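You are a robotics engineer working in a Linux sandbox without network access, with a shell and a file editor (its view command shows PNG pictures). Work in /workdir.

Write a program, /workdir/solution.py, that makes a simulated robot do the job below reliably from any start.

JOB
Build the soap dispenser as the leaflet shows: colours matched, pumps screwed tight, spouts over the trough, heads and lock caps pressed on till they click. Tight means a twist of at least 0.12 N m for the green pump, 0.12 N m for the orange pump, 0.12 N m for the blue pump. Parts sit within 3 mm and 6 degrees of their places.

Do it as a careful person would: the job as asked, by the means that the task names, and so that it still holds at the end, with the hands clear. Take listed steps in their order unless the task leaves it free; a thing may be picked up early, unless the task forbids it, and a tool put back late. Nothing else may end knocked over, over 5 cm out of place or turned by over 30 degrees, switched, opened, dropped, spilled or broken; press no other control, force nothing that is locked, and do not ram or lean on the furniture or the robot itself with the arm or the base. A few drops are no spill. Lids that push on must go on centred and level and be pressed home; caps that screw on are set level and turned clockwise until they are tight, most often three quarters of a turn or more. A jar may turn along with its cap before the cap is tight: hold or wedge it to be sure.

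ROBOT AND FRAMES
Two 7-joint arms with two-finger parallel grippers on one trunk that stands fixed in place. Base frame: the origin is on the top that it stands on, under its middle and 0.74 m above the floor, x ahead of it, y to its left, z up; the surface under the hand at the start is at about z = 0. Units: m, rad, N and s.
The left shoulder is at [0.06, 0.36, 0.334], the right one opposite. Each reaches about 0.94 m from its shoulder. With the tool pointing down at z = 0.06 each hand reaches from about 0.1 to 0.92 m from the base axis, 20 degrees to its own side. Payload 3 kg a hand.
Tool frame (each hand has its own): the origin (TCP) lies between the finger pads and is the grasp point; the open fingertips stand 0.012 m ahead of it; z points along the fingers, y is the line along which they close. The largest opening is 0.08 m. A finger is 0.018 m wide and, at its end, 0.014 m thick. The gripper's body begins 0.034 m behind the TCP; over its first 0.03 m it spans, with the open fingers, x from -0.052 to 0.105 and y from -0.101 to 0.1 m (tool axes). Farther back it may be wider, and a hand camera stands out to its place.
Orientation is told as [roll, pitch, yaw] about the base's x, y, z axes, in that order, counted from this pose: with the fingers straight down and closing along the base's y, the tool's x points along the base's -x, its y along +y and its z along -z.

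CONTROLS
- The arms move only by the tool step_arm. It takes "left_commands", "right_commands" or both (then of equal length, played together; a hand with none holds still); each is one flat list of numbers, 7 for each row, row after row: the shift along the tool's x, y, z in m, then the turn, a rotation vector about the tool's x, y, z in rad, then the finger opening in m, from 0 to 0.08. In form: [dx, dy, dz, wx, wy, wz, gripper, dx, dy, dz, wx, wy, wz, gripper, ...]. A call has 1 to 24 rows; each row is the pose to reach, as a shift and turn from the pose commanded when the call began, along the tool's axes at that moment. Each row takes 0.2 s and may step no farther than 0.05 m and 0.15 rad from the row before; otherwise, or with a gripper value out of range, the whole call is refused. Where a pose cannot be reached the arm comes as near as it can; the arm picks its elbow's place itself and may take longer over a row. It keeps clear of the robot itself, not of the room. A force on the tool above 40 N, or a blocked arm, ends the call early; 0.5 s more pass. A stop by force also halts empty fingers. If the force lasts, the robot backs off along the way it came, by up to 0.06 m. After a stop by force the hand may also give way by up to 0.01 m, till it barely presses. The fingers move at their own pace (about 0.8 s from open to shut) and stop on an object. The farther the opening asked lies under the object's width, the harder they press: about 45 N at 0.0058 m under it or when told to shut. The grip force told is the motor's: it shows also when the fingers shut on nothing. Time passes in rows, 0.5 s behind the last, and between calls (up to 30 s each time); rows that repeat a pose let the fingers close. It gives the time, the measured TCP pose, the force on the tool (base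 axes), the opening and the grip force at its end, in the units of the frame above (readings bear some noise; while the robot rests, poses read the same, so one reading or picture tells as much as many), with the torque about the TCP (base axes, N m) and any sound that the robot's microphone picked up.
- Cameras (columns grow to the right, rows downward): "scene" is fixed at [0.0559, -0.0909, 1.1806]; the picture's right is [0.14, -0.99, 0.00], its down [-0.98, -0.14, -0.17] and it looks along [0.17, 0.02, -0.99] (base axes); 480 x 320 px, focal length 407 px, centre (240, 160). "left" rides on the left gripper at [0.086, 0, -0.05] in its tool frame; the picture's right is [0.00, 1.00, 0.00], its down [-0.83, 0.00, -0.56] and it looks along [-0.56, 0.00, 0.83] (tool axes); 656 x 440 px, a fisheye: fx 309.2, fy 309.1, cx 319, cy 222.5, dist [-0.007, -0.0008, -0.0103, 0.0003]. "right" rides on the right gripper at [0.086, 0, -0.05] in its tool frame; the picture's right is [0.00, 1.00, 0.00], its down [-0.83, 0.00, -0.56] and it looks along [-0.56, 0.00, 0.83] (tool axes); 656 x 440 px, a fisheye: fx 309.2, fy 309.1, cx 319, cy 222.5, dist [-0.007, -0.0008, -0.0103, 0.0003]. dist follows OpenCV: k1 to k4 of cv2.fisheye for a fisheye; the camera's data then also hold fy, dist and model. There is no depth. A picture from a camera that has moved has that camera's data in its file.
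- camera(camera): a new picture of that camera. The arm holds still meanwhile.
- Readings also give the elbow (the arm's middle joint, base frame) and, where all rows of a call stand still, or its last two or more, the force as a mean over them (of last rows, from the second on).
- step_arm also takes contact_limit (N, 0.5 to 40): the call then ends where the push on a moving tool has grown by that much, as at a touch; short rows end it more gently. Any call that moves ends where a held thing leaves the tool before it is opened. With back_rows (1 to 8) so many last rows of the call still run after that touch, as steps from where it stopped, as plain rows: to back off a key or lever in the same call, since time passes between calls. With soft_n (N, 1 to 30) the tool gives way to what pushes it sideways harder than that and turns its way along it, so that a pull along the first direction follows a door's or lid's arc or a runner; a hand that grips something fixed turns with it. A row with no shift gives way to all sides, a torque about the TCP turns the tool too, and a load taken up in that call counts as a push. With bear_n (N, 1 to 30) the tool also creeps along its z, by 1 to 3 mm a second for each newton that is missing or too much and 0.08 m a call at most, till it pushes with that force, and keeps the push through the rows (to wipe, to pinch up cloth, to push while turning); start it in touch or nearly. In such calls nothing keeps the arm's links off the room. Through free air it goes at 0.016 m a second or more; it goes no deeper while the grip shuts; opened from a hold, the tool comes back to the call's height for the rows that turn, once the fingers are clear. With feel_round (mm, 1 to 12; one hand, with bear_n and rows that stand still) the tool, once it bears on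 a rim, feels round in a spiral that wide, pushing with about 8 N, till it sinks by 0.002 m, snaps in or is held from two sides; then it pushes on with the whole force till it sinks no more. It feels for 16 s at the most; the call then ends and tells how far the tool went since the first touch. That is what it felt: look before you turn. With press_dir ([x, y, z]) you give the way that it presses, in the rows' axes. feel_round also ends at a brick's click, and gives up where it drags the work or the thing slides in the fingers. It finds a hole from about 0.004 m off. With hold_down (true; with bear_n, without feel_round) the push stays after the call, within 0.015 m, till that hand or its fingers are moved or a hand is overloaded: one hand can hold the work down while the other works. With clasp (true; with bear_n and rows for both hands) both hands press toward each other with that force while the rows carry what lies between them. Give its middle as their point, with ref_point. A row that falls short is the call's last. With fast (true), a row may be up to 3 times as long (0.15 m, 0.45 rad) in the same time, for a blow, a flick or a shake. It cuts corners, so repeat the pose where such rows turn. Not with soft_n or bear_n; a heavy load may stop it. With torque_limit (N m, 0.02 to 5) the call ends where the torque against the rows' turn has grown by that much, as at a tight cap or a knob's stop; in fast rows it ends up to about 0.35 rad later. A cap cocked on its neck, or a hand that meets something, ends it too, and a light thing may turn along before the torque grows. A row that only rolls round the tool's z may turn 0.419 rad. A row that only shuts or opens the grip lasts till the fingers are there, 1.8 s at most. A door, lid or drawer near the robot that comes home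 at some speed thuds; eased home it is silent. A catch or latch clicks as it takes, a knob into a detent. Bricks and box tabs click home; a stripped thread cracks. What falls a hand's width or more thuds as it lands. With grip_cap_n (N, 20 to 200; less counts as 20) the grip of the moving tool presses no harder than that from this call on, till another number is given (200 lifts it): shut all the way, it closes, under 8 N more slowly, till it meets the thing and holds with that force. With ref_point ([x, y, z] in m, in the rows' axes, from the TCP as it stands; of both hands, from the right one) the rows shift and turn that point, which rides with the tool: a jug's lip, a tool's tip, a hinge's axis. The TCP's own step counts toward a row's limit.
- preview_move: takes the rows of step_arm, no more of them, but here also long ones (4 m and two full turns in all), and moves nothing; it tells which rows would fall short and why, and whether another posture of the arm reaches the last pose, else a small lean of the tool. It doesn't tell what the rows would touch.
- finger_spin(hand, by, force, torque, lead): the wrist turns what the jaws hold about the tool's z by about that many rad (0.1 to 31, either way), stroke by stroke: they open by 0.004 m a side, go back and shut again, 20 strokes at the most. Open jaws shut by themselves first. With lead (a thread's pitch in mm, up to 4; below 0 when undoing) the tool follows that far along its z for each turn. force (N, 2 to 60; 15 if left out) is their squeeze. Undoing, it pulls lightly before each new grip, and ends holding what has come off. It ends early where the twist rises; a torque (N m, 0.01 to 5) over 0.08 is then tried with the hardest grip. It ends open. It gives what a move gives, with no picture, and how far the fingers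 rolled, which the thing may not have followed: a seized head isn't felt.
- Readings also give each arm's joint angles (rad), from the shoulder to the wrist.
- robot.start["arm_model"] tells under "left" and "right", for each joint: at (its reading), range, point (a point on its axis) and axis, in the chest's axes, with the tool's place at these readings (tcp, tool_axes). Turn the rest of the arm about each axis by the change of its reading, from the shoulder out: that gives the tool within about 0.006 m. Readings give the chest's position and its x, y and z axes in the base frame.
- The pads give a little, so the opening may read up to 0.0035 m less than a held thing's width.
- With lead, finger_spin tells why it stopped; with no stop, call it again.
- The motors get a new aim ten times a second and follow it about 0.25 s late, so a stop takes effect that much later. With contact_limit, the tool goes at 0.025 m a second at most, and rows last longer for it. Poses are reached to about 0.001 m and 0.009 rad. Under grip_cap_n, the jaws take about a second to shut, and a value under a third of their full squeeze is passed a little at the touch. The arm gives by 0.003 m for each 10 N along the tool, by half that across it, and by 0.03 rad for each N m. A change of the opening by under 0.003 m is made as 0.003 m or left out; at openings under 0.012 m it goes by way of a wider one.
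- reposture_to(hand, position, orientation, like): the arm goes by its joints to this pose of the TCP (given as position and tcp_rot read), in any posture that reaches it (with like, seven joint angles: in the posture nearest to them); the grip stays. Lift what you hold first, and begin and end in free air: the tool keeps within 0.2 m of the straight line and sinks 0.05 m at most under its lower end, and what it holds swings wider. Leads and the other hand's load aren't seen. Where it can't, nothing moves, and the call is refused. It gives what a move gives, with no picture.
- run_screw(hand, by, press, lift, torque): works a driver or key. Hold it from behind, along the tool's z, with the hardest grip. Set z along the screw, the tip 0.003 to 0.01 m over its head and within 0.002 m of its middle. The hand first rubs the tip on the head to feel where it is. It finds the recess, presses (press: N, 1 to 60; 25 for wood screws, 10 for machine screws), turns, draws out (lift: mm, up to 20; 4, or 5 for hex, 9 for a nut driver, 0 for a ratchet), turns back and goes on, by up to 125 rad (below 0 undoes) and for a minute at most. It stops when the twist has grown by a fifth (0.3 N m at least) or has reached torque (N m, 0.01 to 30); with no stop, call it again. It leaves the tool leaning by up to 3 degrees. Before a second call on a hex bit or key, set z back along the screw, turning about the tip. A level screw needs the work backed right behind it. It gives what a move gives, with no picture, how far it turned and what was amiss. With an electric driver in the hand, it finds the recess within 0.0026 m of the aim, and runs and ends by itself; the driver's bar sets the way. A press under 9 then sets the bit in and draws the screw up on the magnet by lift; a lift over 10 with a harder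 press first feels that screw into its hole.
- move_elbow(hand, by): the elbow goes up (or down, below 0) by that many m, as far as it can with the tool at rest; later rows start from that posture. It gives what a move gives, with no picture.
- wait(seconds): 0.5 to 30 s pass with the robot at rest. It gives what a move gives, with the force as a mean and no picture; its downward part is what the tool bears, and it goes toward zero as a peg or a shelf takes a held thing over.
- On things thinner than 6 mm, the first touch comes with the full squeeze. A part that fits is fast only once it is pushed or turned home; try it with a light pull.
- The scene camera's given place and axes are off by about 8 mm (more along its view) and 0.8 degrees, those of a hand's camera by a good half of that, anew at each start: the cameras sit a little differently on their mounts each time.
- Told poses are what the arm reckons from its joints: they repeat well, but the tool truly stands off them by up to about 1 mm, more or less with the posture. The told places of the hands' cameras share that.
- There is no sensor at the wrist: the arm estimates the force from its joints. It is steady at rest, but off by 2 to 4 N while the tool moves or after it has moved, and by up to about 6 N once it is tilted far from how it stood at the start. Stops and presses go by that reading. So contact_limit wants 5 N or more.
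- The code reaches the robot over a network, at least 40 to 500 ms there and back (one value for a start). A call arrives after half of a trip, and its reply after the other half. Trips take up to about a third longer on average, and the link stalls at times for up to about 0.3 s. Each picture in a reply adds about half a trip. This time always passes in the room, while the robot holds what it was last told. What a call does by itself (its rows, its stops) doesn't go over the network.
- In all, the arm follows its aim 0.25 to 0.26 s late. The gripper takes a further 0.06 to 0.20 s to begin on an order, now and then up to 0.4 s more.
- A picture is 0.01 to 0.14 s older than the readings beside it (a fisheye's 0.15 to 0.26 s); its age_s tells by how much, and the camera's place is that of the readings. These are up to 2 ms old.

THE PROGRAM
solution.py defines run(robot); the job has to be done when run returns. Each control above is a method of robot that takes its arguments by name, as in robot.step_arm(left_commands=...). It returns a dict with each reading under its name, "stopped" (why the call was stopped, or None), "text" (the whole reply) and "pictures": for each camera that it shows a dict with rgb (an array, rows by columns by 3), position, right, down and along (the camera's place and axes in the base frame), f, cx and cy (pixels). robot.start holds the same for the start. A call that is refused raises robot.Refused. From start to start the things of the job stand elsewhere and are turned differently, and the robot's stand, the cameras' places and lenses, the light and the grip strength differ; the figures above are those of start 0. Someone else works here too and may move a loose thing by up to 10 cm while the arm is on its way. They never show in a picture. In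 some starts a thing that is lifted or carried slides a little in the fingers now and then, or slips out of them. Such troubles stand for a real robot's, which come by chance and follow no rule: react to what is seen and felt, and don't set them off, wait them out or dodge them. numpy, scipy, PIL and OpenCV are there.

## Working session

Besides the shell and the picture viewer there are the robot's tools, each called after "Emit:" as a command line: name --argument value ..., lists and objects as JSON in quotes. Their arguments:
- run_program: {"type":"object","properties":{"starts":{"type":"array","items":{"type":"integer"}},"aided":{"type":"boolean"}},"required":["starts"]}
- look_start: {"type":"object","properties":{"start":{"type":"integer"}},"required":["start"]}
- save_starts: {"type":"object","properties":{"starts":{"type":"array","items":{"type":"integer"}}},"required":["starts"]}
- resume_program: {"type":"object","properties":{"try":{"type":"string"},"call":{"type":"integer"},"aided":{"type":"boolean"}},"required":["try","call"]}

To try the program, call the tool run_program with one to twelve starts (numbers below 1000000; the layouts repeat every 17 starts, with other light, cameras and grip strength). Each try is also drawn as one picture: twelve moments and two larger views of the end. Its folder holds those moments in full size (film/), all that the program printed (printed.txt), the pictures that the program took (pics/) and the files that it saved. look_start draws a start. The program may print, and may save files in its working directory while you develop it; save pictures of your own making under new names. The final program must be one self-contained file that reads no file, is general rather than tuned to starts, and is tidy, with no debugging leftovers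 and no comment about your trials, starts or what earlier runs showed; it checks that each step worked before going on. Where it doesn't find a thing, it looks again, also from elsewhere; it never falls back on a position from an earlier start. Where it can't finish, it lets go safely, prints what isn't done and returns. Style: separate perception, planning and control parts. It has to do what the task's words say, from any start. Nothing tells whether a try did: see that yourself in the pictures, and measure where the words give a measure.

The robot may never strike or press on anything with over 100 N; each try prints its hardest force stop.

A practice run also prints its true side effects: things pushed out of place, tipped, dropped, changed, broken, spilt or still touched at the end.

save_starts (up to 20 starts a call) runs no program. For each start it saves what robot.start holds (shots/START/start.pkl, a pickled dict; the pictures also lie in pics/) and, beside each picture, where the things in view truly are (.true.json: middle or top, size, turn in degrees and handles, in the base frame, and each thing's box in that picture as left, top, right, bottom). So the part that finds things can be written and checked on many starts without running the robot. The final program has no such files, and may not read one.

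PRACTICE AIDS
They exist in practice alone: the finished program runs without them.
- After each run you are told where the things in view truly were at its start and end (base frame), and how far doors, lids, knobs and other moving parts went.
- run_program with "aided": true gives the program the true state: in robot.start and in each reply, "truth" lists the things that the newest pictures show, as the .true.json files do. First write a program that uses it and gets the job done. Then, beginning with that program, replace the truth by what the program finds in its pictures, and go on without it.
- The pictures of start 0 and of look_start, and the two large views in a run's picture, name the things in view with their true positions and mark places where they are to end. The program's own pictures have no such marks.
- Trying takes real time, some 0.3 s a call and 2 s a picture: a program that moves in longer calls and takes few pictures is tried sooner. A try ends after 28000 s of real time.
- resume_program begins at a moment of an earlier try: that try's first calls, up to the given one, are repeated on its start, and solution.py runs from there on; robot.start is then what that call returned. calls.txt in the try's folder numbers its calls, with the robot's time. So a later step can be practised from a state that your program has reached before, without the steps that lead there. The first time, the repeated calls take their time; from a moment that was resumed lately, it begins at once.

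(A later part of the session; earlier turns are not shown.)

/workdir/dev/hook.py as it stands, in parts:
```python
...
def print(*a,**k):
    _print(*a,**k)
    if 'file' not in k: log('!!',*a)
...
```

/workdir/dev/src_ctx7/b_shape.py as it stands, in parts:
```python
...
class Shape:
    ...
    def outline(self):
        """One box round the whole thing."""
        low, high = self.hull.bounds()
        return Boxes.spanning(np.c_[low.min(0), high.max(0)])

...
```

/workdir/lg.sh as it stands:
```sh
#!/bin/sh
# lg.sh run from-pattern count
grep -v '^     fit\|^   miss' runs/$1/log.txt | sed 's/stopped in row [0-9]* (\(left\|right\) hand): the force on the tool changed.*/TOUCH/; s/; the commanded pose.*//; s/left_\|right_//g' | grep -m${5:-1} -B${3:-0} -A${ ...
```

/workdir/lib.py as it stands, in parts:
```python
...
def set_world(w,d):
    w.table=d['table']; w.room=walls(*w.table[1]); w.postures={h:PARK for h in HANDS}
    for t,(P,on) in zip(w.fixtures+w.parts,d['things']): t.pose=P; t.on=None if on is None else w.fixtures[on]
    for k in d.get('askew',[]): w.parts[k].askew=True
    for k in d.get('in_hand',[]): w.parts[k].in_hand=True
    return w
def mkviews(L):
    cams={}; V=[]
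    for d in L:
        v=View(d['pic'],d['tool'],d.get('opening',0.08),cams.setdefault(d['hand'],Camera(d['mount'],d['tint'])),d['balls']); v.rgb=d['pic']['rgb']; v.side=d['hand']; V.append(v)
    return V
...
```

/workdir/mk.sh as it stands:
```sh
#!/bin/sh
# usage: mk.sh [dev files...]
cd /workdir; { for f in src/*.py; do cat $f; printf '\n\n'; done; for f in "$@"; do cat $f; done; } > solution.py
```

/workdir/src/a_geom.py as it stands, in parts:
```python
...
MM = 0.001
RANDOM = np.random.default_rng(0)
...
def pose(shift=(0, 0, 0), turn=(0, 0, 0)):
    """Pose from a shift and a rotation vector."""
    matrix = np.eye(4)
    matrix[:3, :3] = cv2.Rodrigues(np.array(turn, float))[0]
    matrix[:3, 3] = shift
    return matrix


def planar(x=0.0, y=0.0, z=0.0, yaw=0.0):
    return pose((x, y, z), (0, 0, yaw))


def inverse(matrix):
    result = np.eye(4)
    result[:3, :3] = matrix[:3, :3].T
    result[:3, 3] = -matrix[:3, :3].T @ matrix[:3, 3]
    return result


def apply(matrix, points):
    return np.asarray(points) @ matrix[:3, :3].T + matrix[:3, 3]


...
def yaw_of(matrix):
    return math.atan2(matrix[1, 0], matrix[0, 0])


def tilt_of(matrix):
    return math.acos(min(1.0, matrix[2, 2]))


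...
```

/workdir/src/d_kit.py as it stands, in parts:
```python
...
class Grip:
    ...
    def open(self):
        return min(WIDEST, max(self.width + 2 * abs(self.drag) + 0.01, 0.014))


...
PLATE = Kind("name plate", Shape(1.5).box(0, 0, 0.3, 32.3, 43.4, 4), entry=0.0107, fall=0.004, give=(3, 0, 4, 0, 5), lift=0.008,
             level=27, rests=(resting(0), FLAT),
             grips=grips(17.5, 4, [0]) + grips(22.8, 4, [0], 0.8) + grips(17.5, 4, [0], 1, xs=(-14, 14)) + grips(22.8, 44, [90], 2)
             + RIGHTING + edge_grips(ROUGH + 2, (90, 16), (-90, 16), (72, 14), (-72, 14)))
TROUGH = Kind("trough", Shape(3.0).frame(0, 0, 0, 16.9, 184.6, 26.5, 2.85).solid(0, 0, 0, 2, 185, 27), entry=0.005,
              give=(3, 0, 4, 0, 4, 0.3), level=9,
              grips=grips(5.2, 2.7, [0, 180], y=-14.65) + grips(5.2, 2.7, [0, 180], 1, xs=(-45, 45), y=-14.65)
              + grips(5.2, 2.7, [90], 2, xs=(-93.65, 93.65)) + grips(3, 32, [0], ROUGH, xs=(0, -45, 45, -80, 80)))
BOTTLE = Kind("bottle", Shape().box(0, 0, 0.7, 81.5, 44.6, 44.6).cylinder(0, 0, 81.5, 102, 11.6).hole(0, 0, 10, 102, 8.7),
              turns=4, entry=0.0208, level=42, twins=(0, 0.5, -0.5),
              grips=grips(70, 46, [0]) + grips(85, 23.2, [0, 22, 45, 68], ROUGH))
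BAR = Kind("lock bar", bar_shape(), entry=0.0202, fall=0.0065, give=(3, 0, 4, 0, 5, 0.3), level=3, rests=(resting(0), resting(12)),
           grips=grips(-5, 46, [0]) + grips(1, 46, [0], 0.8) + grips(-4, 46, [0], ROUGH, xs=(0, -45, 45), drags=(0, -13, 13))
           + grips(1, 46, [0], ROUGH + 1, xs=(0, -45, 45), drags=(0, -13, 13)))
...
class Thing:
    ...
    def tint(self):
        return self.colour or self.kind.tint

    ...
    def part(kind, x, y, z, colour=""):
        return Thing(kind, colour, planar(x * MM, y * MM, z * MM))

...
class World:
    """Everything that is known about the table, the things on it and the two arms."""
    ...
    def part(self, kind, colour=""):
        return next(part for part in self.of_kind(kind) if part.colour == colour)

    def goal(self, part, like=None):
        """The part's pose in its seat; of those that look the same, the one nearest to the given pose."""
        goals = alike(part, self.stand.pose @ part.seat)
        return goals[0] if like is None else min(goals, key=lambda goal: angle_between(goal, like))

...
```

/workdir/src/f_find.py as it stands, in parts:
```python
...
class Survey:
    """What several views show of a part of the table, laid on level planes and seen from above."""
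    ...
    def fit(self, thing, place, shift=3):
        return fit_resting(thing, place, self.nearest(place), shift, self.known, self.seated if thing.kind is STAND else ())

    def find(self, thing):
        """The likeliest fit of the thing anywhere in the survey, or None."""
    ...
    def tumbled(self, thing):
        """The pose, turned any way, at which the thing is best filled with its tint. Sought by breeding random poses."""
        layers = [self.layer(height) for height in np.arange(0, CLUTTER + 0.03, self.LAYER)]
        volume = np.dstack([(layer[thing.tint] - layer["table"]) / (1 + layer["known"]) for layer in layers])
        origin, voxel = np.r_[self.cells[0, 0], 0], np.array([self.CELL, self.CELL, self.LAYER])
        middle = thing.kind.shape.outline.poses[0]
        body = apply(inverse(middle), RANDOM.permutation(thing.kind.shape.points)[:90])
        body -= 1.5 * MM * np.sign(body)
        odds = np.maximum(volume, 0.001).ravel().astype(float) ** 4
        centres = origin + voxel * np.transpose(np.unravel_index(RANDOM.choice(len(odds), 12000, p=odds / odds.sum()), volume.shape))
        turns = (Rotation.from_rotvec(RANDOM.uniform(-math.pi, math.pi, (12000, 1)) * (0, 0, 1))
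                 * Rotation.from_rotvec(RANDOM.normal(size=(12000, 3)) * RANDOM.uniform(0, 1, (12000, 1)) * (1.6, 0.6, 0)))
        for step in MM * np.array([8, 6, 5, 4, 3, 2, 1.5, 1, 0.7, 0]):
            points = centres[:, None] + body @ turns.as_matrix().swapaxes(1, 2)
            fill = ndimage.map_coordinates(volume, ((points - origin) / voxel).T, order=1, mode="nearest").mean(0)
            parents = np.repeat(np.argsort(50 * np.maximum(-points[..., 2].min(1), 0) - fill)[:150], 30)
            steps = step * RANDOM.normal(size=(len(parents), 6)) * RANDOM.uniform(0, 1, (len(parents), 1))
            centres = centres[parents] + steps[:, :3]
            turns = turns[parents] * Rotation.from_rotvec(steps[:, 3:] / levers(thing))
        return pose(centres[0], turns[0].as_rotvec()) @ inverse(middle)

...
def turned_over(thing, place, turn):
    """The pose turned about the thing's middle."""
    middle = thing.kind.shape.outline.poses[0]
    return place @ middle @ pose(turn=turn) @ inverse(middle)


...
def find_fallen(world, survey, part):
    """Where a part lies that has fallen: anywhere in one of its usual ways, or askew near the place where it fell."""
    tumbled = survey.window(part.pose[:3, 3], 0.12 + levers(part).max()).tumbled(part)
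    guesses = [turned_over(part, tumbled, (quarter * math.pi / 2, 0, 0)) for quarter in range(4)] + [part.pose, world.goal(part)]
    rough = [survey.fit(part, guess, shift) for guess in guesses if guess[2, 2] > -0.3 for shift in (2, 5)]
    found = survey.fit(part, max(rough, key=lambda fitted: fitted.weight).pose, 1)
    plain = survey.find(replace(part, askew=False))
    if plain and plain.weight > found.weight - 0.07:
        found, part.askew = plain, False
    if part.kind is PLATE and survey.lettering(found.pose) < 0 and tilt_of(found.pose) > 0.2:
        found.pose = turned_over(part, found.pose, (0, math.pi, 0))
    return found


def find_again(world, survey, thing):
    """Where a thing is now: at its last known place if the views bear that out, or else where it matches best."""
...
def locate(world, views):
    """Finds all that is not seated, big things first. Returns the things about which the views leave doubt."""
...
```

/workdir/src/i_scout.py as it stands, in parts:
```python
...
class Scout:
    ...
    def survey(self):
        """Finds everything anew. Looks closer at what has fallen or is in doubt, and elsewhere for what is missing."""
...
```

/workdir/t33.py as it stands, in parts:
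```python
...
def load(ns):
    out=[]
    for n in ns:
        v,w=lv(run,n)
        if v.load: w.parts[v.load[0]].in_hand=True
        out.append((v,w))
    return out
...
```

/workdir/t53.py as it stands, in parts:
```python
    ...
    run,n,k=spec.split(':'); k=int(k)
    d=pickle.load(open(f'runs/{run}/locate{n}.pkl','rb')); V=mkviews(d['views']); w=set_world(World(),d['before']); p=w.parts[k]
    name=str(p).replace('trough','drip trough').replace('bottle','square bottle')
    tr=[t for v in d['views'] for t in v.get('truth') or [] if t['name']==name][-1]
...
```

View /workdir/pics/a.png

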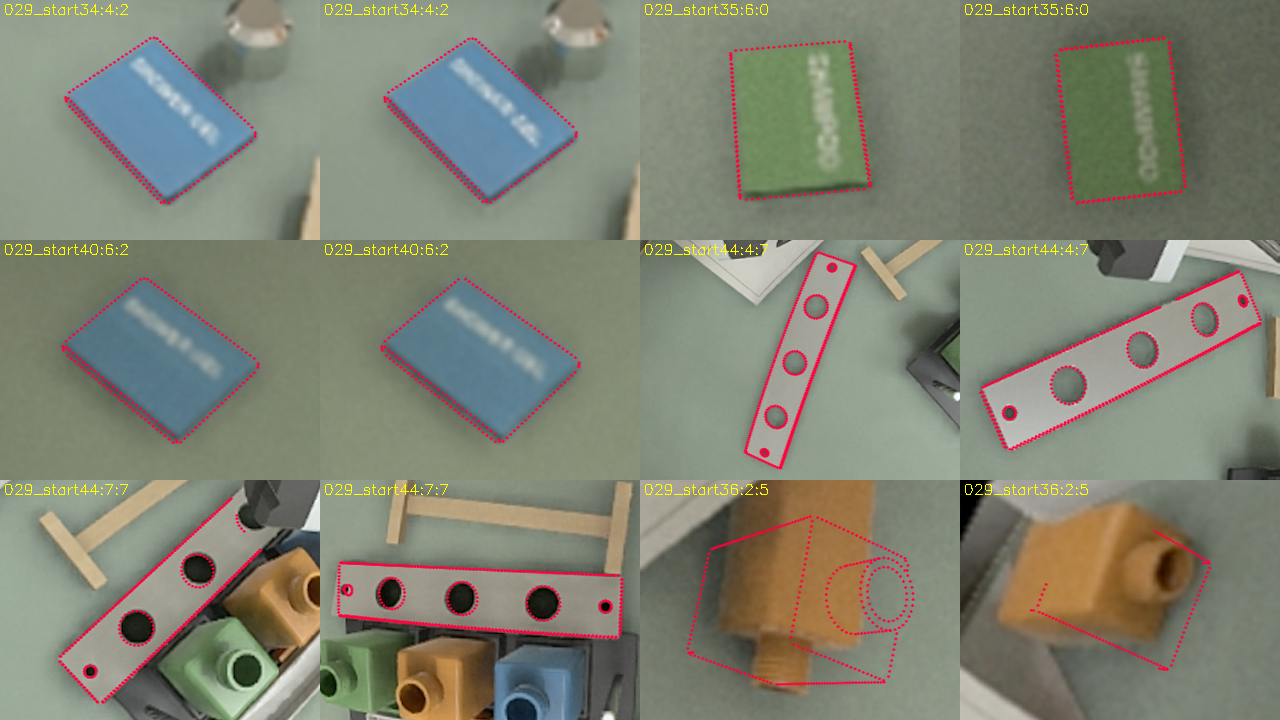

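```bash
cd /workdir && cat > t54.py <<'E'
from lib import *
import lib
MID={PLATE:(0,0,.016),BAR:(0,0,.003),TROUGH:(0,0,.0085),BOTTLE:(0,0,.051)}
items=[]
def desc(p,P): return f"err {((apply(P,MID[p.kind])-tr['centre'])*1000).round(1)} tilt {np.degrees(tilt_of(P)):.0f}/{tr['tilt']} yaw {np.degrees(yaw_of(P)):.0f}/{tr['yaw']}"
_f=Survey.fit
def f(s,t,P,shift=3):
    r=_f(s,t,P,shift)
    if t.kind is p.kind and t.colour==p.colour: print('   ',t.askew,shift,desc(p,P),'->',desc(p,r.pose),f'{r.support:.2f}/{r.count}')
    return r
Survey.fit=f
for spec in sys.argv[1:]:
    run,n,k=spec.split(':'); k=int(k)
    d=pickle.load(open(f'runs/{run}/locate{n}.pkl','rb')); V=mkviews(d['views']); w=set_world(World(),d['before']); p=w.parts[k]
    name=str(p).replace('trough','drip trough').replace('bottle','square bottle')
    tr=[t for v in d['views'] for t in v.get('truth') or [] if t['name']==name][-1]
    p.in_hand=False; p.on=None; p.askew=True; p.pose=planar(tr['centre'][0]+0.04,tr['centre'][1]-0.03,0,0.3); t=time.time()
    print(spec,len(V)); D=locate(w,V)
E
timeout 570 python3 t54.py 029_start44:7:7 029_start36:2:5
```

```text
029_start44:7:7 12
    True 2 err [17.7 -1.4 13. ] tilt 95/14 yaw 88/-92.0 -> err [26.7 -2.3 11. ] tilt 88/14 yaw 88/-92.0 0.52/524
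    True 5 err [17.7 -1.4 13. ] tilt 95/14 yaw 88/-92.0 -> err [27.6 -1.7 10.7] tilt 90/14 yaw 88/-92.0 0.63/509
    True 2 err [17.4 -1.4 12.6] tilt 5/14 yaw 88/-92.0 -> err [ 9.9 -0.5  2.7] tilt 23/14 yaw 86/-92.0 0.35/1502
    True 5 err [17.4 -1.4 12.6] tilt 5/14 yaw 88/-92.0 -> err [ 1.1  0.1 -0.7] tilt 6/14 yaw 88/-92.0 0.87/1365
    True 2 err [17.  -1.4 13. ] tilt 85/14 yaw 88/-92.0 -> err [25.6 -1.5 10.1] tilt 93/14 yaw 88/-92.0 0.47/712
    True 5 err [17.  -1.4 13. ] tilt 85/14 yaw 88/-92.0 -> err [26.8 -1.4  2.5] tilt 91/14 yaw 88/-92.0 0.52/718
    True 2 err [ 40. -30.  -6.] tilt 0/14 yaw 17/-92.0 -> err [ 36.1 -25.3  -1.5] tilt 2/14 yaw 16/-92.0 0.25/1039
    True 5 err [ 40. -30.  -6.] tilt 0/14 yaw 17/-92.0 -> err [ 26.8 -24.7   2.2] tilt 6/14 yaw 16/-92.0 0.30/1007
    True 2 err [-51.2  -9.3  86.6] tilt 0/14 yaw -93/-92.0 -> err [-52.  -10.4  80.9] tilt 3/14 yaw -93/-92.0 0.52/1074
    True 5 err [-51.2  -9.3  86.6] tilt 0/14 yaw -93/-92.0 -> err [-52.8 -24.1  79. ] tilt 4/14 yaw -93/-92.0 0.49/1225
    True 1 err [ 1.1  0.1 -0.7] tilt 6/14 yaw 88/-92.0 -> err [ 0.9  0.2 -0.6] tilt 6/14 yaw 88/-92.0 0.90/1086
    False 3 err [1.5 1.  6. ] tilt 0/14 yaw 88/-92.0 -> err [0.9 0.1 6. ] tilt 0/14 yaw 88/-92.0 0.69/1076
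    False 3 err [ 1.5  1.  -6. ] tilt 0/14 yaw 88/-92.0 -> err [ 0.8  0.3 -6. ] tilt 0/14 yaw 88/-92.0 0.77/1019
029_start36:2:5 12
    True 2 err [-13.1   2.6  22.8] tilt 56/90 yaw -139/-58.0 -> err [-18.9   3.4  19.5] tilt 55/90 yaw -144/-58.0 0.09/794
    True 5 err [-13.1   2.6  22.8] tilt 56/90 yaw -139/-58.0 -> err [-10.3  12.9  29. ] tilt 51/90 yaw -152/-58.0 0.11/777
    True 2 err [-12.8   2.3  22.7] tilt 35/90 yaw -139/-58.0 -> err [-17.3   0.5  22.6] tilt 29/90 yaw -140/-58.0 0.22/849
    True 5 err [-12.8   2.3  22.7] tilt 35/90 yaw -139/-58.0 -> err [-18.8   0.2  23.4] tilt 29/90 yaw -141/-58.0 0.23/850
    True 2 err [ 40. -30.  28.] tilt 0/90 yaw 17/-58.0 -> err [ 39.7 -29.2  27.8] tilt 0/90 yaw 15/-58.0 0.00/920
    True 5 err [ 40. -30.  28.] tilt 0/90 yaw 17/-58.0 -> err [ 31.9 -31.1  25.3] tilt 8/90 yaw 11/-58.0 0.00/943
    True 2 err [-263.1  235.2   37.8] tilt 0/90 yaw -96/-58.0 -> err [-263.   235.4   37.8] tilt 0/90 yaw -96/-58.0 0.00/17
    True 5 err [-263.1  235.2   37.8] tilt 0/90 yaw -96/-58.0 -> err [-263.2  235.2   37.8] tilt 0/90 yaw -95/-58.0 0.00/19
    True 1 err [-18.8   0.2  23.4] tilt 29/90 yaw -141/-58.0 -> err [-18.8   0.6  23.7] tilt 29/90 yaw -141/-58.0 0.24/847
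    False 3 err [20.5 12.5 28. ] tilt 0/90 yaw 33/-58.0 -> err [25.8 10.  28. ] tilt 0/90 yaw 32/-58.0 0.07/805
    False 3 err [20.5 12.5 28. ] tilt 0/90 yaw 61/-58.0 -> err [15.6  2.5 28. ] tilt 0/90 yaw 52/-58.0 0.15/924
    False 3 err [20.5 12.5 28. ] tilt 0/90 yaw 4/-58.0 -> err [19.7  5.  28. ] tilt 0/90 yaw 8/-58.0 0.10/889
    False 3 err [-24.5  -7.5  28. ] tilt 0/90 yaw 82/-58.0 -> err [-14.6  -8.7  28. ] tilt 0/90 yaw 79/-58.0 0.19/958
    False 3 err [-24.5  -7.5  28. ] tilt 0/90 yaw 110/-58.0 -> err [-24.3  -6.7  28. ] tilt 0/90 yaw 119/-58.0 0.22/970
    False 3 err [-24.5  -7.5  28. ] tilt 0/90 yaw 53/-58.0 -> err [-27.3  -4.9  28. ] tilt 0/90 yaw 61/-58.0 0.16/995
    False 3 err [-9.5 -5.  28. ] tilt 0/90 yaw 33/-58.0 -> err [-9.8 -2.6 28. ] tilt 0/90 yaw 34/-58.0 0.18/889
    False 3 err [-9.5 -5.  28. ] tilt 0/90 yaw 61/-58.0 -> err [-11.1 -15.4  28. ] tilt 0/90 yaw 65/-58.0 0.17/901
    False 3 err [-9.5 -5.  28. ] tilt 0/90 yaw 4/-58.0 -> err [ -9.8 -10.1  28. ] tilt 0/90 yaw 10/-58.0 0.21/947
    False 3 err [-262.   45.   28.] tilt 0/90 yaw 0/-58.0 -> err [-261.5   44.4   28. ] tilt 0/90 yaw -0/-58.0 0.00/167
    False 3 err [-262.   45.   28.] tilt 0/90 yaw 29/-58.0 -> err [-261.3   44.1   28. ] tilt 0/90 yaw 29/-58.0 0.00/191
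    False 3 err [-262.   45.   28.] tilt 0/90 yaw -29/-58.0 -> err [-262.    44.8   28. ] tilt 0/90 yaw -28/-58.0 0.00/189
    False 3 err [-262.    47.5   28. ] tilt 0/90 yaw 0/-58.0 -> err [-261.3   46.7   28. ] tilt 0/90 yaw -0/-58.0 0.00/166
    False 3 err [-262.    47.5   28. ] tilt 0/90 yaw 29/-58.0 -> err [-261.5   47.1   28. ] tilt 0/90 yaw 29/-58.0 0.00/194
    False 3 err [-262.    47.5   28. ] tilt 0/90 yaw -29/-58.0 -> err [-261.6   46.9   28. ] tilt 0/90 yaw -29/-58.0 0.00/191
```

```bash
cd /workdir && python3 - <<'E'
p='/workdir/src/f_find.py'; s=open(p).read()
s=s.replace('''        """The pose, turned any way, at which the thing is best filled with its tint. Sought by breeding random poses."""''','''        """The pose, turned any way, with the most of the thing's tint in it and the least beside it. Bred from random poses."""''')
s=s.replace('''        body = apply(inverse(middle), RANDOM.permutation(thing.kind.shape.points)[:90])
        body -= 1.5 * MM * np.sign(body)
''','''        edges = apply(inverse(middle), RANDOM.permutation(thing.kind.shape.points)[:70])
        outward = np.sign(edges) * (np.abs(edges) > thing.kind.shape.outline.halves - 3 * MM)
        body = np.vstack([edges - 1.5 * MM * outward, edges + 6 * MM * outward])
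        weights = np.r_[np.ones(len(edges)), -0.6 * outward.any(1)] / len(edges)
''')
s=s.replace('''order=1, mode="nearest").mean(0)
            parents = np.repeat(np.argsort(50 * np.maximum(-points[..., 2].min(1), 0) - fill)[:150], 30)''','''order=1, mode="nearest").T @ weights
            lowest = points[:, :len(edges), 2].min(1)
            parents = np.repeat(np.argsort(np.maximum(-50 * lowest, np.minimum(5 * lowest, 0.1)) - fill)[:150], 30)''')
a=s.index("    guesses = [turned_over(part, tumbled"); b=s.index("    if plain and plain.weight")
s=s[:a]+'''    plain = survey.find(replace(part, askew=False))
    guesses = [turned_over(part, tumbled, (quarter * math.pi / 2, 0, 0)) for quarter in range(4)]
    guesses += [part.pose, world.goal(part)] + ([plain.pose] if plain else [])
    found = max((survey.fit(part, guess, shift) for guess in guesses for shift in (2, 5)), key=lambda fitted: fitted.weight)
    for shift in (4, 3, 2, 1):
        found = max(found, survey.fit(part, found.pose, shift), key=lambda fitted: fitted.weight)
    if part.kind in (BAR, PLATE) and found.pose[2, 2] < -0.3:
        found.pose = turned_over(part, found.pose, (math.pi, 0, 0))
'''+s[b:]
open(p,'w').write(s)
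E
timeout 570 python3 t54.py 029_start44:7:7 029_start36:2:5 029_start44:8:7 | grep -v '^    False' | cut -c1-130
```

```text
029_start44:7:7 12
    True 2 err [17.9  1.3 13.7] tilt 86/14 yaw -92/-92.0 -> err [21.3 -0.8 10.6] tilt 104/14 yaw -92/-92.0 0.46/907
    True 5 err [17.9  1.3 13.7] tilt 86/14 yaw -92/-92.0 -> err [22.2 10.5  0.2] tilt 104/14 yaw -92/-92.0 0.43/940
    True 2 err [18.3  1.3 13.4] tilt 4/14 yaw -92/-92.0 -> err [12.6 -1.   7.8] tilt 16/14 yaw -96/-92.0 0.35/1409
    True 5 err [18.3  1.3 13.4] tilt 4/14 yaw -92/-92.0 -> err [ 1.4 -5.5  3.4] tilt 6/14 yaw -92/-92.0 0.54/1449
    True 2 err [18.6  1.3 13.7] tilt 94/14 yaw -92/-92.0 -> err [23.5 -1.2 11.8] tilt 81/14 yaw -92/-92.0 0.36/848
    True 5 err [18.6  1.3 13.7] tilt 94/14 yaw -92/-92.0 -> err [27.5 -8.  10.2] tilt 91/14 yaw -92/-92.0 0.44/502
    True 2 err [18.2  1.3 14.1] tilt 176/14 yaw -92/-92.0 -> err [12.  -1.1  9.5] tilt 174/14 yaw -97/-92.0 0.47/1218
    True 5 err [18.2  1.3 14.1] tilt 176/14 yaw -92/-92.0 -> err [1.  0.1 1.4] tilt 177/14 yaw -92/-92.0 0.85/913
    True 2 err [ 40. -30.  -6.] tilt 0/14 yaw 17/-92.0 -> err [ 36.1 -25.3  -1.5] tilt 2/14 yaw 16/-92.0 0.25/1039
    True 5 err [ 40. -30.  -6.] tilt 0/14 yaw 17/-92.0 -> err [ 26.8 -24.7   2.2] tilt 6/14 yaw 16/-92.0 0.30/1007
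    True 2 err [-51.2  -9.3  86.6] tilt 0/14 yaw -93/-92.0 -> err [-52.  -10.4  80.9] tilt 3/14 yaw -93/-92.0 0.52/1074
    True 5 err [-51.2  -9.3  86.6] tilt 0/14 yaw -93/-92.0 -> err [-52.8 -24.1  79. ] tilt 4/14 yaw -93/-92.0 0.49/1225
    True 2 err [ 0.8  0.3 -6. ] tilt 0/14 yaw 88/-92.0 -> err [ 0.9  0.2 -1. ] tilt 2/14 yaw 88/-92.0 0.86/1020
    True 5 err [ 0.8  0.3 -6. ] tilt 0/14 yaw 88/-92.0 -> err [ 0.9  0.2 -0.9] tilt 2/14 yaw 88/-92.0 0.86/1021
    True 4 err [ 0.9  0.2 -0.9] tilt 2/14 yaw 88/-92.0 -> err [ 0.8  0.2 -0.9] tilt 2/14 yaw 88/-92.0 0.87/1019
    True 3 err [ 0.8  0.2 -0.9] tilt 2/14 yaw 88/-92.0 -> err [ 0.8  0.2 -0.9] tilt 2/14 yaw 88/-92.0 0.87/1019
    True 2 err [ 0.8  0.2 -0.9] tilt 2/14 yaw 88/-92.0 -> err [ 0.8  0.2 -0.9] tilt 2/14 yaw 88/-92.0 0.86/1018
    True 1 err [ 0.8  0.2 -0.9] tilt 2/14 yaw 88/-92.0 -> err [ 0.8  0.2 -0.9] tilt 2/14 yaw 88/-92.0 0.87/1017
029_start36:2:5 12
    True 2 err [-13.7   1.2  23. ] tilt 145/90 yaw -141/-58.0 -> err [-16.4  -1.6  21.2] tilt 147/90 yaw -143/-58.0 0.22/670
    True 5 err [-13.7   1.2  23. ] tilt 145/90 yaw -141/-58.0 -> err [-0.7  7.9 20.7] tilt 148/90 yaw -146/-58.0 0.28/583
    True 2 err [-13.7   1.3  22.5] tilt 56/90 yaw -141/-58.0 -> err [-18.8   3.3  19.4] tilt 55/90 yaw -145/-58.0 0.09/794
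    True 5 err [-13.7   1.3  22.5] tilt 56/90 yaw -141/-58.0 -> err [-10.7  10.9  23.5] tilt 53/90 yaw -156/-58.0 0.08/793
    True 2 err [-13.4   0.9  22.4] tilt 35/90 yaw -141/-58.0 -> err [-16.1   0.8  21.8] tilt 29/90 yaw -142/-58.0 0.22/864
    True 5 err [-13.4   0.9  22.4] tilt 35/90 yaw -141/-58.0 -> err [-15.    0.3  19.7] tilt 28/90 yaw -141/-58.0 0.23/869
    True 2 err [-13.4   0.8  22.9] tilt 124/90 yaw -141/-58.0 -> err [-13.7  -3.1  23.6] tilt 124/90 yaw -143/-58.0 0.07/853
    True 5 err [-13.4   0.8  22.9] tilt 124/90 yaw -141/-58.0 -> err [-6.8  8.9 34.7] tilt 120/90 yaw -141/-58.0 0.11/676
    True 2 err [ 40. -30.  28.] tilt 0/90 yaw 17/-58.0 -> err [ 39.7 -29.2  27.8] tilt 0/90 yaw 15/-58.0 0.00/920
    True 5 err [ 40. -30.  28.] tilt 0/90 yaw 17/-58.0 -> err [ 31.9 -31.1  25.3] tilt 8/90 yaw 11/-58.0 0.00/943
    True 2 err [-263.1  235.2   37.8] tilt 0/90 yaw -96/-58.0 -> err [-263.   235.4   37.8] tilt 0/90 yaw -96/-58.0 0.00/17
    True 5 err [-263.1  235.2   37.8] tilt 0/90 yaw -96/-58.0 -> err [-263.2  235.2   37.8] tilt 0/90 yaw -95/-58.0 0.00/19
    True 2 err [-24.3  -6.7  28. ] tilt 0/90 yaw 119/-58.0 -> err [-25.2  -6.6  29.8] tilt 1/90 yaw 121/-58.0 0.23/940
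    True 5 err [-24.3  -6.7  28. ] tilt 0/90 yaw 119/-58.0 -> err [-28.3  -6.4  37.5] tilt 0/90 yaw 121/-58.0 0.25/953
    True 4 err [-0.7  7.9 20.7] tilt 148/90 yaw -146/-58.0 -> err [-0.   8.1 19.8] tilt 148/90 yaw -146/-58.0 0.29/576
    True 3 err [-0.   8.1 19.8] tilt 148/90 yaw -146/-58.0 -> err [ 0.2  8.1 19.5] tilt 148/90 yaw -146/-58.0 0.29/576
    True 2 err [-0.   8.1 19.8] tilt 148/90 yaw -146/-58.0 -> err [ 0.1  8.1 19.7] tilt 148/90 yaw -146/-58.0 0.28/578
    True 1 err [-0.   8.1 19.8] tilt 148/90 yaw -146/-58.0 -> err [ 0.   8.1 19.8] tilt 148/90 yaw -146/-58.0 0.29/580
029_start44:8:7 12
    True 2 err [19.  1. 52.] tilt 91/14 yaw 89/-92.0 -> err [23.3  1.4 47.3] tilt 100/14 yaw 89/-92.0 0.30/719
    True 5 err [19.  1. 52.] tilt 91/14 yaw 89/-92.0 -> err [27.7 -0.4 29.1] tilt 89/14 yaw 88/-92.0 0.42/714
    True 2 err [19.3  1.1 52.3] tilt 160/14 yaw 89/-92.0 -> err [13.9 -1.4 53.8] tilt 158/14 yaw 85/-92.0 0.34/816
    True 5 err [19.3  1.1 52.3] tilt 160/14 yaw 89/-92.0 -> err [ 7.2  7.2 41.5] tilt 155/14 yaw 91/-92.0 0.56/833
    True 2 err [19.7  1.  52. ] tilt 89/14 yaw 89/-92.0 -> err [25.1 -0.1 50.1] tilt 89/14 yaw 87/-92.0 0.23/567
    True 5 err [19.7  1.  52. ] tilt 89/14 yaw 89/-92.0 -> err [28.4 -0.9 30.7] tilt 91/14 yaw 88/-92.0 0.56/712
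    True 2 err [19.3  0.9 51.7] tilt 20/14 yaw 89/-92.0 -> err [14.5 -2.7 51.5] tilt 23/14 yaw 86/-92.0 0.25/1198
    True 5 err [19.3  0.9 51.7] tilt 20/14 yaw 89/-92.0 -> err [ 6.4  4.1 35.4] tilt 20/14 yaw 90/-92.0 0.48/1366
    True 2 err [ 40. -30.  -6.] tilt 0/14 yaw 17/-92.0 -> err [ 36.2 -25.2  -1.6] tilt 2/14 yaw 17/-92.0 0.26/1037
    True 5 err [ 40. -30.  -6.] tilt 0/14 yaw 17/-92.0 -> err [ 25.5 -23.8   2.5] tilt 6/14 yaw 15/-92.0 0.25/998
    True 2 err [-51.1  -9.5  86.8] tilt 0/14 yaw -93/-92.0 -> err [-52.3 -10.5  79.8] tilt 2/14 yaw -93/-92.0 0.54/994
    True 5 err [-51.1  -9.5  86.8] tilt 0/14 yaw -93/-92.0 -> err [-53.  -24.1  77.5] tilt 4/14 yaw -93/-92.0 0.50/1024
    True 2 err [ 0.9 -0.1 -6. ] tilt 0/14 yaw 88/-92.0 -> err [ 1.  -0.  -1.6] tilt 2/14 yaw 88/-92.0 0.83/1014
    True 5 err [ 0.9 -0.1 -6. ] tilt 0/14 yaw 88/-92.0 -> err [ 1.  -0.  -1.5] tilt 2/14 yaw 88/-92.0 0.83/1016
    True 4 err [ 1.  -0.  -1.6] tilt 2/14 yaw 88/-92.0 -> err [ 0.9 -0.  -1.5] tilt 2/14 yaw 88/-92.0 0.83/1015
    True 3 err [ 1.  -0.  -1.6] tilt 2/14 yaw 88/-92.0 -> err [ 0.9 -0.  -1.5] tilt 2/14 yaw 88/-92.0 0.83/1015
    True 2 err [ 1.  -0.  -1.6] tilt 2/14 yaw 88/-92.0 -> err [ 0.9 -0.  -1.5] tilt 2/14 yaw 88/-92.0 0.83/1015
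    True 1 err [ 1.  -0.  -1.6] tilt 2/14 yaw 88/-92.0 -> err [ 0.9 -0.  -1.5] tilt 2/14 yaw 88/-92.0 0.83/1015
```

```bash
cd /workdir && ./mk.sh dev/hook.py
```

```text
(no output)
```

Emit:
run_program --starts '[47,48]' --aided true

```text
start 47: the program ran to its end; ended at 1505 s after 923 calls; force stops 1, the hardest at 40 N; side effects: none; picture: runs/033_start47/film.png
truly, at the start (base frame, m): dispenser stand middle [0.294, 0.168, 0.054], turned -88.0 degrees; green square bottle middle [0.447, 0.514, 0.051], turned 83.0 degrees; green name plate middle [0.218, 0.394, 0.022], turned -92.0 degrees; orange square bottle middle [0.382, 0.438, 0.051], turned 113.0 degrees; orange name plate middle [0.221, 0.464, 0.022], turned -92.0 degrees; blue square bottle middle [0.108, 0.54, 0.051], turned -24.0 degrees; blue name plate middle [0.223, 0.534, 0.022], turned -92.0 degrees; lock bar middle [0.456, 0.213, 0.015], turned -96.0 degrees; drip trough middle [0.334, 0.648, 0.009], turned 88.0 degrees; green pump middle [0.359, -0.242, 0.076], turned -87.0 degrees; green pump head middle [0.481, -0.156, 0.01], turned 10.0 degrees; orange pump middle [0.351, -0.102, 0.076], turned -87.0 degrees; orange pump head middle [0.323, -0.323, 0.01], turned 78.0 degrees; blue pump middle [0.355, -0.172, 0.076], turned -87.0 degrees; blue pump head middle [0.167, -0.014, 0.01], turned 135.0 degrees; lock cap middle [0.185, 0.208, 0.01], turned -41.0 degrees
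truly, at the end (base frame, m): dispenser stand middle [0.294, 0.168, 0.054], turned -88.0 degrees; green square bottle middle [0.447, 0.514, 0.051], turned 83.0 degrees; green name plate middle [0.282, 0.233, 0.026], turned -88.0 degrees; orange square bottle middle [0.382, 0.438, 0.051], turned 113.0 degrees; orange name plate middle [0.285, 0.167, 0.026], turned 92.0 degrees; blue square bottle middle [0.108, 0.54, 0.051], turned -24.0 degrees; blue name plate middle [0.381, 0.115, 0.002], turned 177.0 degrees; lock bar middle [0.58, -0.337, 0.003], turned -135.0 degrees; drip trough middle [0.334, 0.648, 0.009], turned 88.0 degrees; green pump middle [0.359, -0.242, 0.076], turned -87.0 degrees; green pump head middle [0.481, -0.156, 0.01], turned 10.0 degrees; orange pump middle [0.351, -0.102, 0.076], turned -87.0 degrees; orange pump head middle [0.323, -0.323, 0.01], turned 78.0 degrees; blue pump middle [0.355, -0.172, 0.076], turned -87.0 degrees; blue pump head middle [0.167, -0.014, 0.01], turned 135.0 degrees; lock cap middle [0.185, 0.208, 0.01], turned -41.0 degrees
green name plate: the left arm was stopped on its way: stopped (left hand): the force on the tool passed its limit at 40 N (the readings are from after the stop); the commanded pose is now the measured one
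green name plate: the green name plate did not stay as it was put
green name plate: the green name plate has slipped out of the fingers
green name plate: the fingers missed it
blue name plate: the blue name plate is not where it was
blue name plate: something is in the way
blue name plate: the left arm was stopped on its way: out of reach
blue name plate: the blue name plate has slipped out of the fingers
blue name plate: no hand can get at it
blue name plate: no hand can get at it
blue name plate: no hand can get at it
blue name plate: no hand can get at it
blue name plate: no hand can get at it
not done: blue name plate, trough, green bottle, orange bottle, blue bottle, lock bar, lock cap, lock cap, green pump, orange pump, blue pump, green pump head, orange pump head, blue pump head

start 48: the program ran to its end; ended at 1579 s after 916 calls; force stops 0; side effects: none; picture: runs/033_start48/film.png
truly, at the start (base frame, m): dispenser stand middle [0.309, 0.141, 0.054], turned -93.0 degrees; green square bottle middle [0.441, 0.487, 0.051], turned -52.0 degrees; green name plate middle [0.209, 0.395, 0.022], turned -96.0 degrees; orange square bottle middle [0.145, 0.208, 0.051], turned 110.0 degrees; orange name plate middle [0.216, 0.465, 0.022], turned -96.0 degrees; blue square bottle middle [0.514, 0.568, 0.051], turned -119.0 degrees; blue name plate middle [0.223, 0.534, 0.022], turned -96.0 degrees; lock bar middle [0.435, 0.157, 0.015], turned -94.0 degrees; drip trough middle [0.391, 0.35, 0.009], turned -5.0 degrees; green pump middle [0.395, -0.213, 0.076], turned -90.0 degrees; green pump head middle [0.489, -0.184, 0.01], turned -179.0 degrees; orange pump middle [0.394, -0.073, 0.076], turned -90.0 degrees; orange pump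 head middle [0.2, -0.068, 0.01], turned -78.0 degrees; blue pump middle [0.394, -0.143, 0.076], turned -90.0 degrees; blue pump head middle [0.178, 0.103, 0.01], turned 138.0 degrees; lock cap middle [0.323, -0.12, 0.01], turned 110.0 degrees
truly, at the end (base frame, m): dispenser stand middle [0.309, 0.141, 0.054], turned -93.0 degrees; green square bottle middle [0.339, 0.206, 0.061], turned 177.0 degrees; green name plate middle [0.303, 0.207, 0.026], turned 86.0 degrees; orange square bottle middle [0.336, 0.139, 0.061], turned 87.0 degrees; orange name plate middle [0.299, 0.141, 0.026], turned 87.0 degrees; blue square bottle middle [0.332, 0.074, 0.061], turned 176.0 degrees; blue name plate middle [0.296, 0.075, 0.026], turned -93.0 degrees; lock bar middle [0.336, 0.14, 0.095], turned -93.0 degrees; drip trough middle [0.272, 0.144, 0.019], turned -93.0 degrees; green pump middle [0.339, 0.206, 0.086], turned -32.0 degrees; green pump head middle [0.32, 0.208, 0.138], turned -94.0 degrees; orange pump middle [0.336, 0.139, 0.086], turned -108.0 degrees; orange pump head middle [0.316, 0.14, 0.136], turned -93.0 degrees; blue pump middle [0.332, 0.074, 0.086], turned -63.0 degrees; blue pump head middle [0.312, 0.075, 0.136], turned -92.0 degrees; lock cap middle [0.329, 0.027, 0.108], turned -57.0 degrees
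orange name plate: the orange name plate is not where it was
green pump head: something is in the way
the dispenser is built
```

```bash
cd /workdir && W=190 ./lg.sh 033_start47 'take lock bar' 3 150
```

```text
   fallen blue name plate [382.7 131.6 2.0|89.9 -3.7 -3.7] 0.81/566 askew=False T[-0.3, -0.0, 0.7] yaw0.7 tilt90/90
locate 9 16 doubt [] moved ['blue name plate[382.7 131.6 2.0|89.9 -3.7 -3.7]']
   recovered t=1193.2 cpu=163
== t=1193.2 cpu=164 take lock bar right grip#63 4.0+0.3+0.2 RELAY [580.0 -337.5 0.0|0.0 0.0 45.0]
       lock bar True T[-0.4, 0.2, 0.0] yaw-0.2 tilt0/0
       lock bar True T[-0.5, 0.1, 0.0] yaw-0.2 tilt0/0
   took True w=0.0458
   hand v177 before T[0.2, -0.2, -2.5] yaw-0.1 tilt2/0 after T[-0.1, -0.1, -0.6] yaw0.1 tilt2/2 d=[0.1 -0.1 -1.9|0.0 2.1 -0.2]
   hand v178 before T[-0.5, -0.3, -0.5] yaw0.1 tilt0/0 after T[-0.5, -0.3, -0.4] yaw0.1 tilt0/0 d=[-0.0 -0.0 -0.1|-0.0 0.1 -0.0]
       lock bar True T[0.4, -0.1, 0.0] yaw0.1 tilt0/0
!! blue name plate: no hand can get at it
== t=1247.4 recover False
locate 10 12 doubt [] moved []
   recovered t=1306.9 cpu=174
!! blue name plate: no hand can get at it
== t=1306.9 recover True
locate 11 12 doubt [] moved []
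   recovered t=1370.1 cpu=181
!! blue name plate: no hand can get at it
== t=1370.1 recover False
locate 12 12 doubt [] moved []
   recovered t=1431.5 cpu=190
!! blue name plate: no hand can get at it
== t=1431.5 recover False
locate 13 12 doubt [] moved []
   recovered t=1493.4 cpu=199
!! blue name plate: no hand can get at it
!! not done: blue name plate, trough, green bottle, orange bottle, blue bottle, lock bar, lock cap, lock cap, green pump, orange pump, blue pump, green pump head, orange pump head, blue pump
```

```bash
cd /workdir && W=190 ./lg.sh 033_start47 '^cal' 0 125
```

```text
cal 8 0.83 [-5.3 1.8 -10.5|-0.3 0.2 0.3]
cal 8 0.85 [-0.8 0.1 -0.8|0.1 0.5 0.6]
locate 1 12 doubt [] moved ['leaflet[527.5 119.2 2.1|48.0 -47.8 -80.9]']
== t=169.0 cpu=53 take green name plate left grip#38 2.3+1.6+1.1 
     t=211.9 z=107.8 F=[-0.7  1.1 -2.1] Tz=0.15 w=0.0801  stopped (left hand): the force on the tool passed its limit at 40 N (the readings are from after the stop)
!! green name plate: the left arm was stopped on its way: stopped (left hand): the force on the tool passed its limit at 40 N (the readings are from after the stop)
== t=211.9 recover False
locate 2 12 doubt [] moved []
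   recovered t=267.2 cpu=59
== t=267.2 cpu=69 take green name plate left grip#42 2.9+0.7+1.2 RELAY [580.0 462.5 0.0|-0.0 -0.0 -90.0]
       green name plate True T[-0.5, 1.9, 0.0] yaw0.1 tilt0/0
       green name plate True T[-0.3, 1.8, 0.0] yaw0.1 tilt0/0
   took True w=0.0431
   hand v47 before T[-0.3, 1.0, -0.5] yaw-0.7 tilt0/0 after T[-0.3, 0.1, -0.6] yaw-0.7 tilt0/1 d=[0.0 1.0 0.1|0.5 -0.0 -0.0]
   hand v48 before T[-0.5, 0.2, -0.1] yaw-0.2 tilt0/0 after T[-0.5, -0.1, -0.0] yaw-0.2 tilt0/0 d=[-0.0 0.3 -0.1|0.1 0.0 -0.0]
     t=333.7 z=38.5 F=[-1.9 -1.9 -0.2] Tz=0.38 w=0.0431  TOUCH
!! green name plate: the green name plate did not stay as it was put
== t=340.5 recover False
   fallen green name plate [581.0 463.1 2.0|69.4 -69.1 -69.1] 0.92/704 askew=False T[0.0, -0.0, 1.0] yaw-0.2 tilt90/90
locate 3 16 doubt [] moved []
   recovered t=423.6 cpu=83
== t=423.6 cpu=84 take green name plate left grip#48 6.0+0.4+0.4 RELAY [500.0 662.5 2.0|-90.0 -0.0 -0.0]
       green name plate True T[0.5, -0.0, 1.1] yaw0.2 tilt90/90
       green name plate True T[0.3, -0.0, 0.9] yaw0.4 tilt90/90
   took True w=0.0429
   hand v68 before T[-0.2, -0.1, -0.5] yaw0.2 tilt90/90 after T[-0.2, 0.2, -1.2] yaw0.2 tilt90/91 d=[0.0 -0.6 0.7|-1.0 -0.0 -0.0]
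   hand v69 before T[-0.4, 0.4, -0.8] yaw0.2 tilt89/90 after T[-0.4, 0.3, -0.6] yaw0.2 tilt89/90 d=[0.0 -0.1 -0.2|-0.3 -0.0 0.0]
     t=476.9 z=13.2 F=[0.1 0.1 1.9] Tz=0.17 w=0.0429  TOUCH
       green name plate True T[-0.5, 0.0, -1.0] yaw-0.1 tilt90/90
== t=483.4 cpu=88 take green name plate left grip#45 4.0+0.8+0.7 RELAY [180.0 702.5 0.0|0.0 0.0 -45.0]
       green name plate True T[-0.3, 0.0, -0.1] yaw0.4 tilt90/90
       green name plate True T[-0.3, 0.0, -0.2] yaw0.4 tilt90/90
   took True w=0.0429
   hand v73 before T[0.3, -1.8, -0.6] yaw0.0 tilt3/0 after T[0.3, -1.3, -0.8] yaw0.0 tilt3/0 d=[0.0 -0.5 0.1|0.0 -0.0 -0.0]
     t=521.0 z=73.7 F=[0.4 1.6 0.6] Tz=0.21 w=0.0075  stopped in row 13 (left hand): the held thing left the tool
!! green name plate: the green name plate has slipped out of the fingers
== t=521.0 recover True
   fallen green name plate [179.5 701.3 2.0|84.9 -35.2 -35.2] 0.83/723 askew=False T[0.6, -0.0, 0.9] yaw0.1 tilt90/90
locate 4 16 doubt [] moved []
   recovered t=606.1 cpu=101
== t=606.1 cpu=104 take green name plate left grip#45 4.0+1.6+0.8 RELAY [180.0 702.5 0.0|0.0 0.0 -45.0]
       green name plate True T[0.6, -0.0, 1.4] yaw0.3 tilt90/90
   ** v91 green name plate [0.168 0.689 0.002] -> [0.12  0.658 0.002] yaw 135.0->135.0 tilt 90
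       green name plate True T[-11.2, 0.0, 57.3] yaw0.2 tilt90/90
     t=638.1 z=15.4 F=[-0.3  0.   1.9] Tz=0.20 w=0.0539  TOUCH
!! green name plate: the fingers missed it
== t=640.7 recover False
locate 5 12 doubt [] moved ['green name plate[107.3 646.9 2.0|41.7 100.9 100.9]']
   recovered t=700.3 cpu=112
== t=700.3 cpu=115 take green name plate left grip#46 4.0+0.6+0.7 RELAY [500.0 662.5 0.0|0.0 0.0 180.0]
       green name plate True T[-0.4, -0.0, 1.1] yaw-0.2 tilt90/90
       green name plate True T[-0.1, -0.0, 1.0] yaw-0.1 tilt90/90
   took True w=0.0429
   hand v106 before T[0.4, 2.0, -0.8] yaw0.1 tilt177/0 after T[0.4, 1.4, -0.5] yaw0.1 tilt177/0 d=[-0.0 0.6 -0.3|0.1 0.0 -0.0]
   hand v107 before T[-0.1, 1.6, -1.1] yaw0.1 tilt177/0 after T[-0.1, 1.0, -0.9] yaw0.1 tilt177/0 d=[-0.0 0.6 -0.2|0.1 0.0 -0.0]
     t=750.2 z=30.8 F=[-0.7  2.4  3.7] Tz=-0.02 w=0.0427  TOUCH
       green name plate True T[-0.1, 2.0, 0.0] yaw5.0 tilt180/0
== t=756.7 cpu=118 take green name plate left grip#3 0.6+0.1+0.6 
       green name plate True T[0.8, 0.6, 0.0] yaw-0.3 tilt180/0
       green name plate True T[0.3, 0.7, 0.0] yaw0.3 tilt180/0
   took True w=0.0033
   hand v111 before T[-0.6, 0.1, 0.8] yaw-0.2 tilt180/0 after T[-0.8, 0.1, 0.7] yaw-0.2 tilt180/0 d=[0.2 0.0 0.1|0.0 0.0 -0.0]
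       stand True T[-0.9, -0.8, 0.5] yaw-0.3 tilt0/0
   hand v112 before T[-0.6, -0.2, 0.4] yaw-0.3 tilt180/0 after T[-0.7, -0.2, 0.3] yaw-0.3 tilt180/0 d=[-0.0 -0.0 0.1|0.0 0.2 0.0]
       stand True T[-1.1, -1.1, 0.5] yaw-0.4 tilt0/0
   touch [0.0 0.0 4.3|-0.1 0.1 -0.1] short=0.004
   seated [0.0 0.0 4.3|-0.1 0.1 -0.1] fast=False
   inseat v113 green name plate True [-0.1 -0.0 0.1|-0.6 -1.0 -0.1] 0.77/72
== t=801.3 cpu=124 take orange name plate left grip#1 0.3+2.1+0.5 
       orange name plate True
       orange name plate True
   took True w=0.0033
   REFUSED left from [0.382, 0.035, 0.382, -2.635, 2.555, 3.472, 3.447] to [-0.056, -0.095, 0.311, -2.726, 1.802, 3.108, 2.734] other [0.0, -0.55, -0.0, -1.75, 0.0, 1.2, 0.79] it found no wa
   hand v116 before after d=[0.3 -0.0 0.1|0.0 -0.1 -0.0]
       stand True
   hand v117 before after d=[0.1 -0.0 0.0|0.0 -0.1 -0.0]
       stand True
   touch [-0.2 0.0 3.7|-0.1 -0.2 0.1] short=0.004
   seated [-0.2 0.0 3.7|-0.1 -0.2 0.1] fast=False
   ** v118 orange name plate [0.221 0.464 0.022] -> [0.285 0.167 0.026] yaw -92.0->92.0 tilt 0
   inseat v118 orange name plate True [0.0 -0.1 1.0|-1.6 -0.9 -0.1] 0.67/104 T[-0.0, -0.3, -0.2] yaw-0.2 tilt0/0
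== t=854.2 cpu=127 take blue name plate left grip#37 2.3+1.1+0.5 
   REFUSED left from [-0.576, -0.867, 0.661, -2.937, 0.714, 1.946, 1.012] to [-0.362, -1.44, 1.289, -2.963, 1.239, 1.444, 0.633] other [0.0, -0.55, -0.0, -1.75, 0.0, 1.2, 0.79] it found no w
   REFUSED left from [-0.426, -1.098, 0.939, -2.955, 0.941, 1.749, 0.857] to [-0.362, -1.44, 1.289, -2.963, 1.239, 1.444, 0.633] other [0.0, -0.55, -0.0, -1.75, 0.0, 1.2, 0.79] it found no w
!! blue name plate: the blue name plate is not where it was
== t=862.8 recover False
locate 6 12 doubt [] moved []
   recovered t=916.9 cpu=132
== t=916.9 cpu=135 take blue name plate left grip#37 2.3+1.1+0.6 
   REFUSED left from [-0.133, -0.97, 0.627, -2.361, 0.6, 1.344, 0.736] to [-0.363, -1.451, 1.292, -2.963, 1.243, 1.433, 0.628] other [-0.0, -0.55, 0.0, -1.75, 0.0, 1.2, 0.78] it found no way
   REFUSED left from [-0.278, -1.253, 0.97, -2.66, 0.942, 1.353, 0.656] to [-0.363, -1.451, 1.292, -2.963, 1.243, 1.433, 0.628] other [-0.0, -0.55, 0.0, -1.75, 0.0, 1.2, 0.78] it found no wa
       blue name plate True T[0.2, 0.0, 0.0] yaw-0.0 tilt0/0
     t=943.1 z=132.3 F=[1.2 0.7 1.3] Tz=0.13 w=0.0539  out of reach
!! blue name plate: something is in the way
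== t=943.1 recover False
locate 7 12 doubt [] moved []
   recovered t=1004.0 cpu=141
== t=1004.0 cpu=143 take blue name plate left grip#38 2.3+1.2+0.6 
   REFUSED left from [2.115, 1.087, -1.754, -2.805, 1.333, 1.089, 3.461] to [2.726, 1.636, -1.805, -2.953, 1.31, 1.258, 3.723] other [0.0, -0.56, -0.0, -1.76, -0.0, 1.21, 0.79] it found no w
   REFUSED left from [2.115, 1.087, -1.754, -2.805, 1.333, 1.089, 3.461] to [2.421, 1.362, -1.779, -2.879, 1.322, 1.173, 3.592] other [0.0, -0.56, -0.0, -1.76, -0.0, 1.21, 0.79] it found no 
   REFUSED left from [2.639, 0.801, -1.993, -2.918, 1.096, 1.699, 3.759] to [2.726, 1.636, -1.805, -2.953, 1.31, 1.258, 3.723] other [0.0, -0.56, -0.0, -1.76, -0.0, 1.21, 0.79] it found no w
     t=1027.8 z=168.4 F=[0.8 1.2 0.6] Tz=-0.04 w=0.0801  out of reach
!! blue name plate: the left arm was stopped on its way: out of reach
== t=1027.8 recover True
locate 8 12 doubt [] moved []
   recovered t=1082.5 cpu=149
== t=1082.5 cpu=151 take blue name plate left grip#39 2.6+0.7+0.8 
       blue name plate True T[-0.0, 0.7, 0.0] yaw0.2 tilt0/0
       blue name plate True T[-0.2, 0.7, 0.0] yaw0.2 tilt0/0
   took True w=0.0431
     t=1116.6 z=183.6 F=[-0.5  1.5  0.2] Tz=0.20 w=0.0 thud stopped (left hand): the held thing left the tool
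!! blue name plate: the blue name plate has slipped out of the fingers
== t=1116.6 recover False
   ** v159 blue name plate [0.223 0.534 0.022] -> [0.381 0.115 0.002] yaw -92.0->176.0 tilt 90
   fallen blue name plate [382.7 131.6 2.0|89.9 -3.7 -3.7] 0.81/566 askew=False T[-0.3, -0.0, 0.7] yaw0.7 tilt90/90
locate 9 16 doubt [] moved ['blue name plate[382.7 131.6 2.0|89.9 -3.7 -3.7]']
   recovered t=1193.2 cpu=163
== t=1193.2 cpu=164 take lock bar right grip#63 4.0+0.3+0.2 RELAY [580.0 -337.5 0.0|0.0 0.0 45.0]
       lock bar True T[-0.4, 0.2, 0.0] yaw-0.2 tilt0/0
       lock bar True T[-0.5, 0.1, 0.0] yaw-0.2 tilt0/0
   took True w=0.0458
   hand v177 before T[0.2, -0.2, -2.5] yaw-0.1 tilt2/0 after T[-0.1, -0.1, -0.6] yaw0.1 tilt2/2 d=[0.1 -0.1 -1.9|0.0 2.1 -0.2]
   hand v178 before T[-0.5, -0.3, -0.5] yaw0.1 tilt0/0 after T[-0.5, -0.3, -0.4] yaw0.1 tilt0/0 d=[-0.0 -0.0 -0.1|-0.0 0.1 -0.0]
       lock bar True T[0.4, -0.1, 0.0] yaw0.1 tilt0/0
!! blue name plate: no hand can get at it
== t=1247.4 recover False
```

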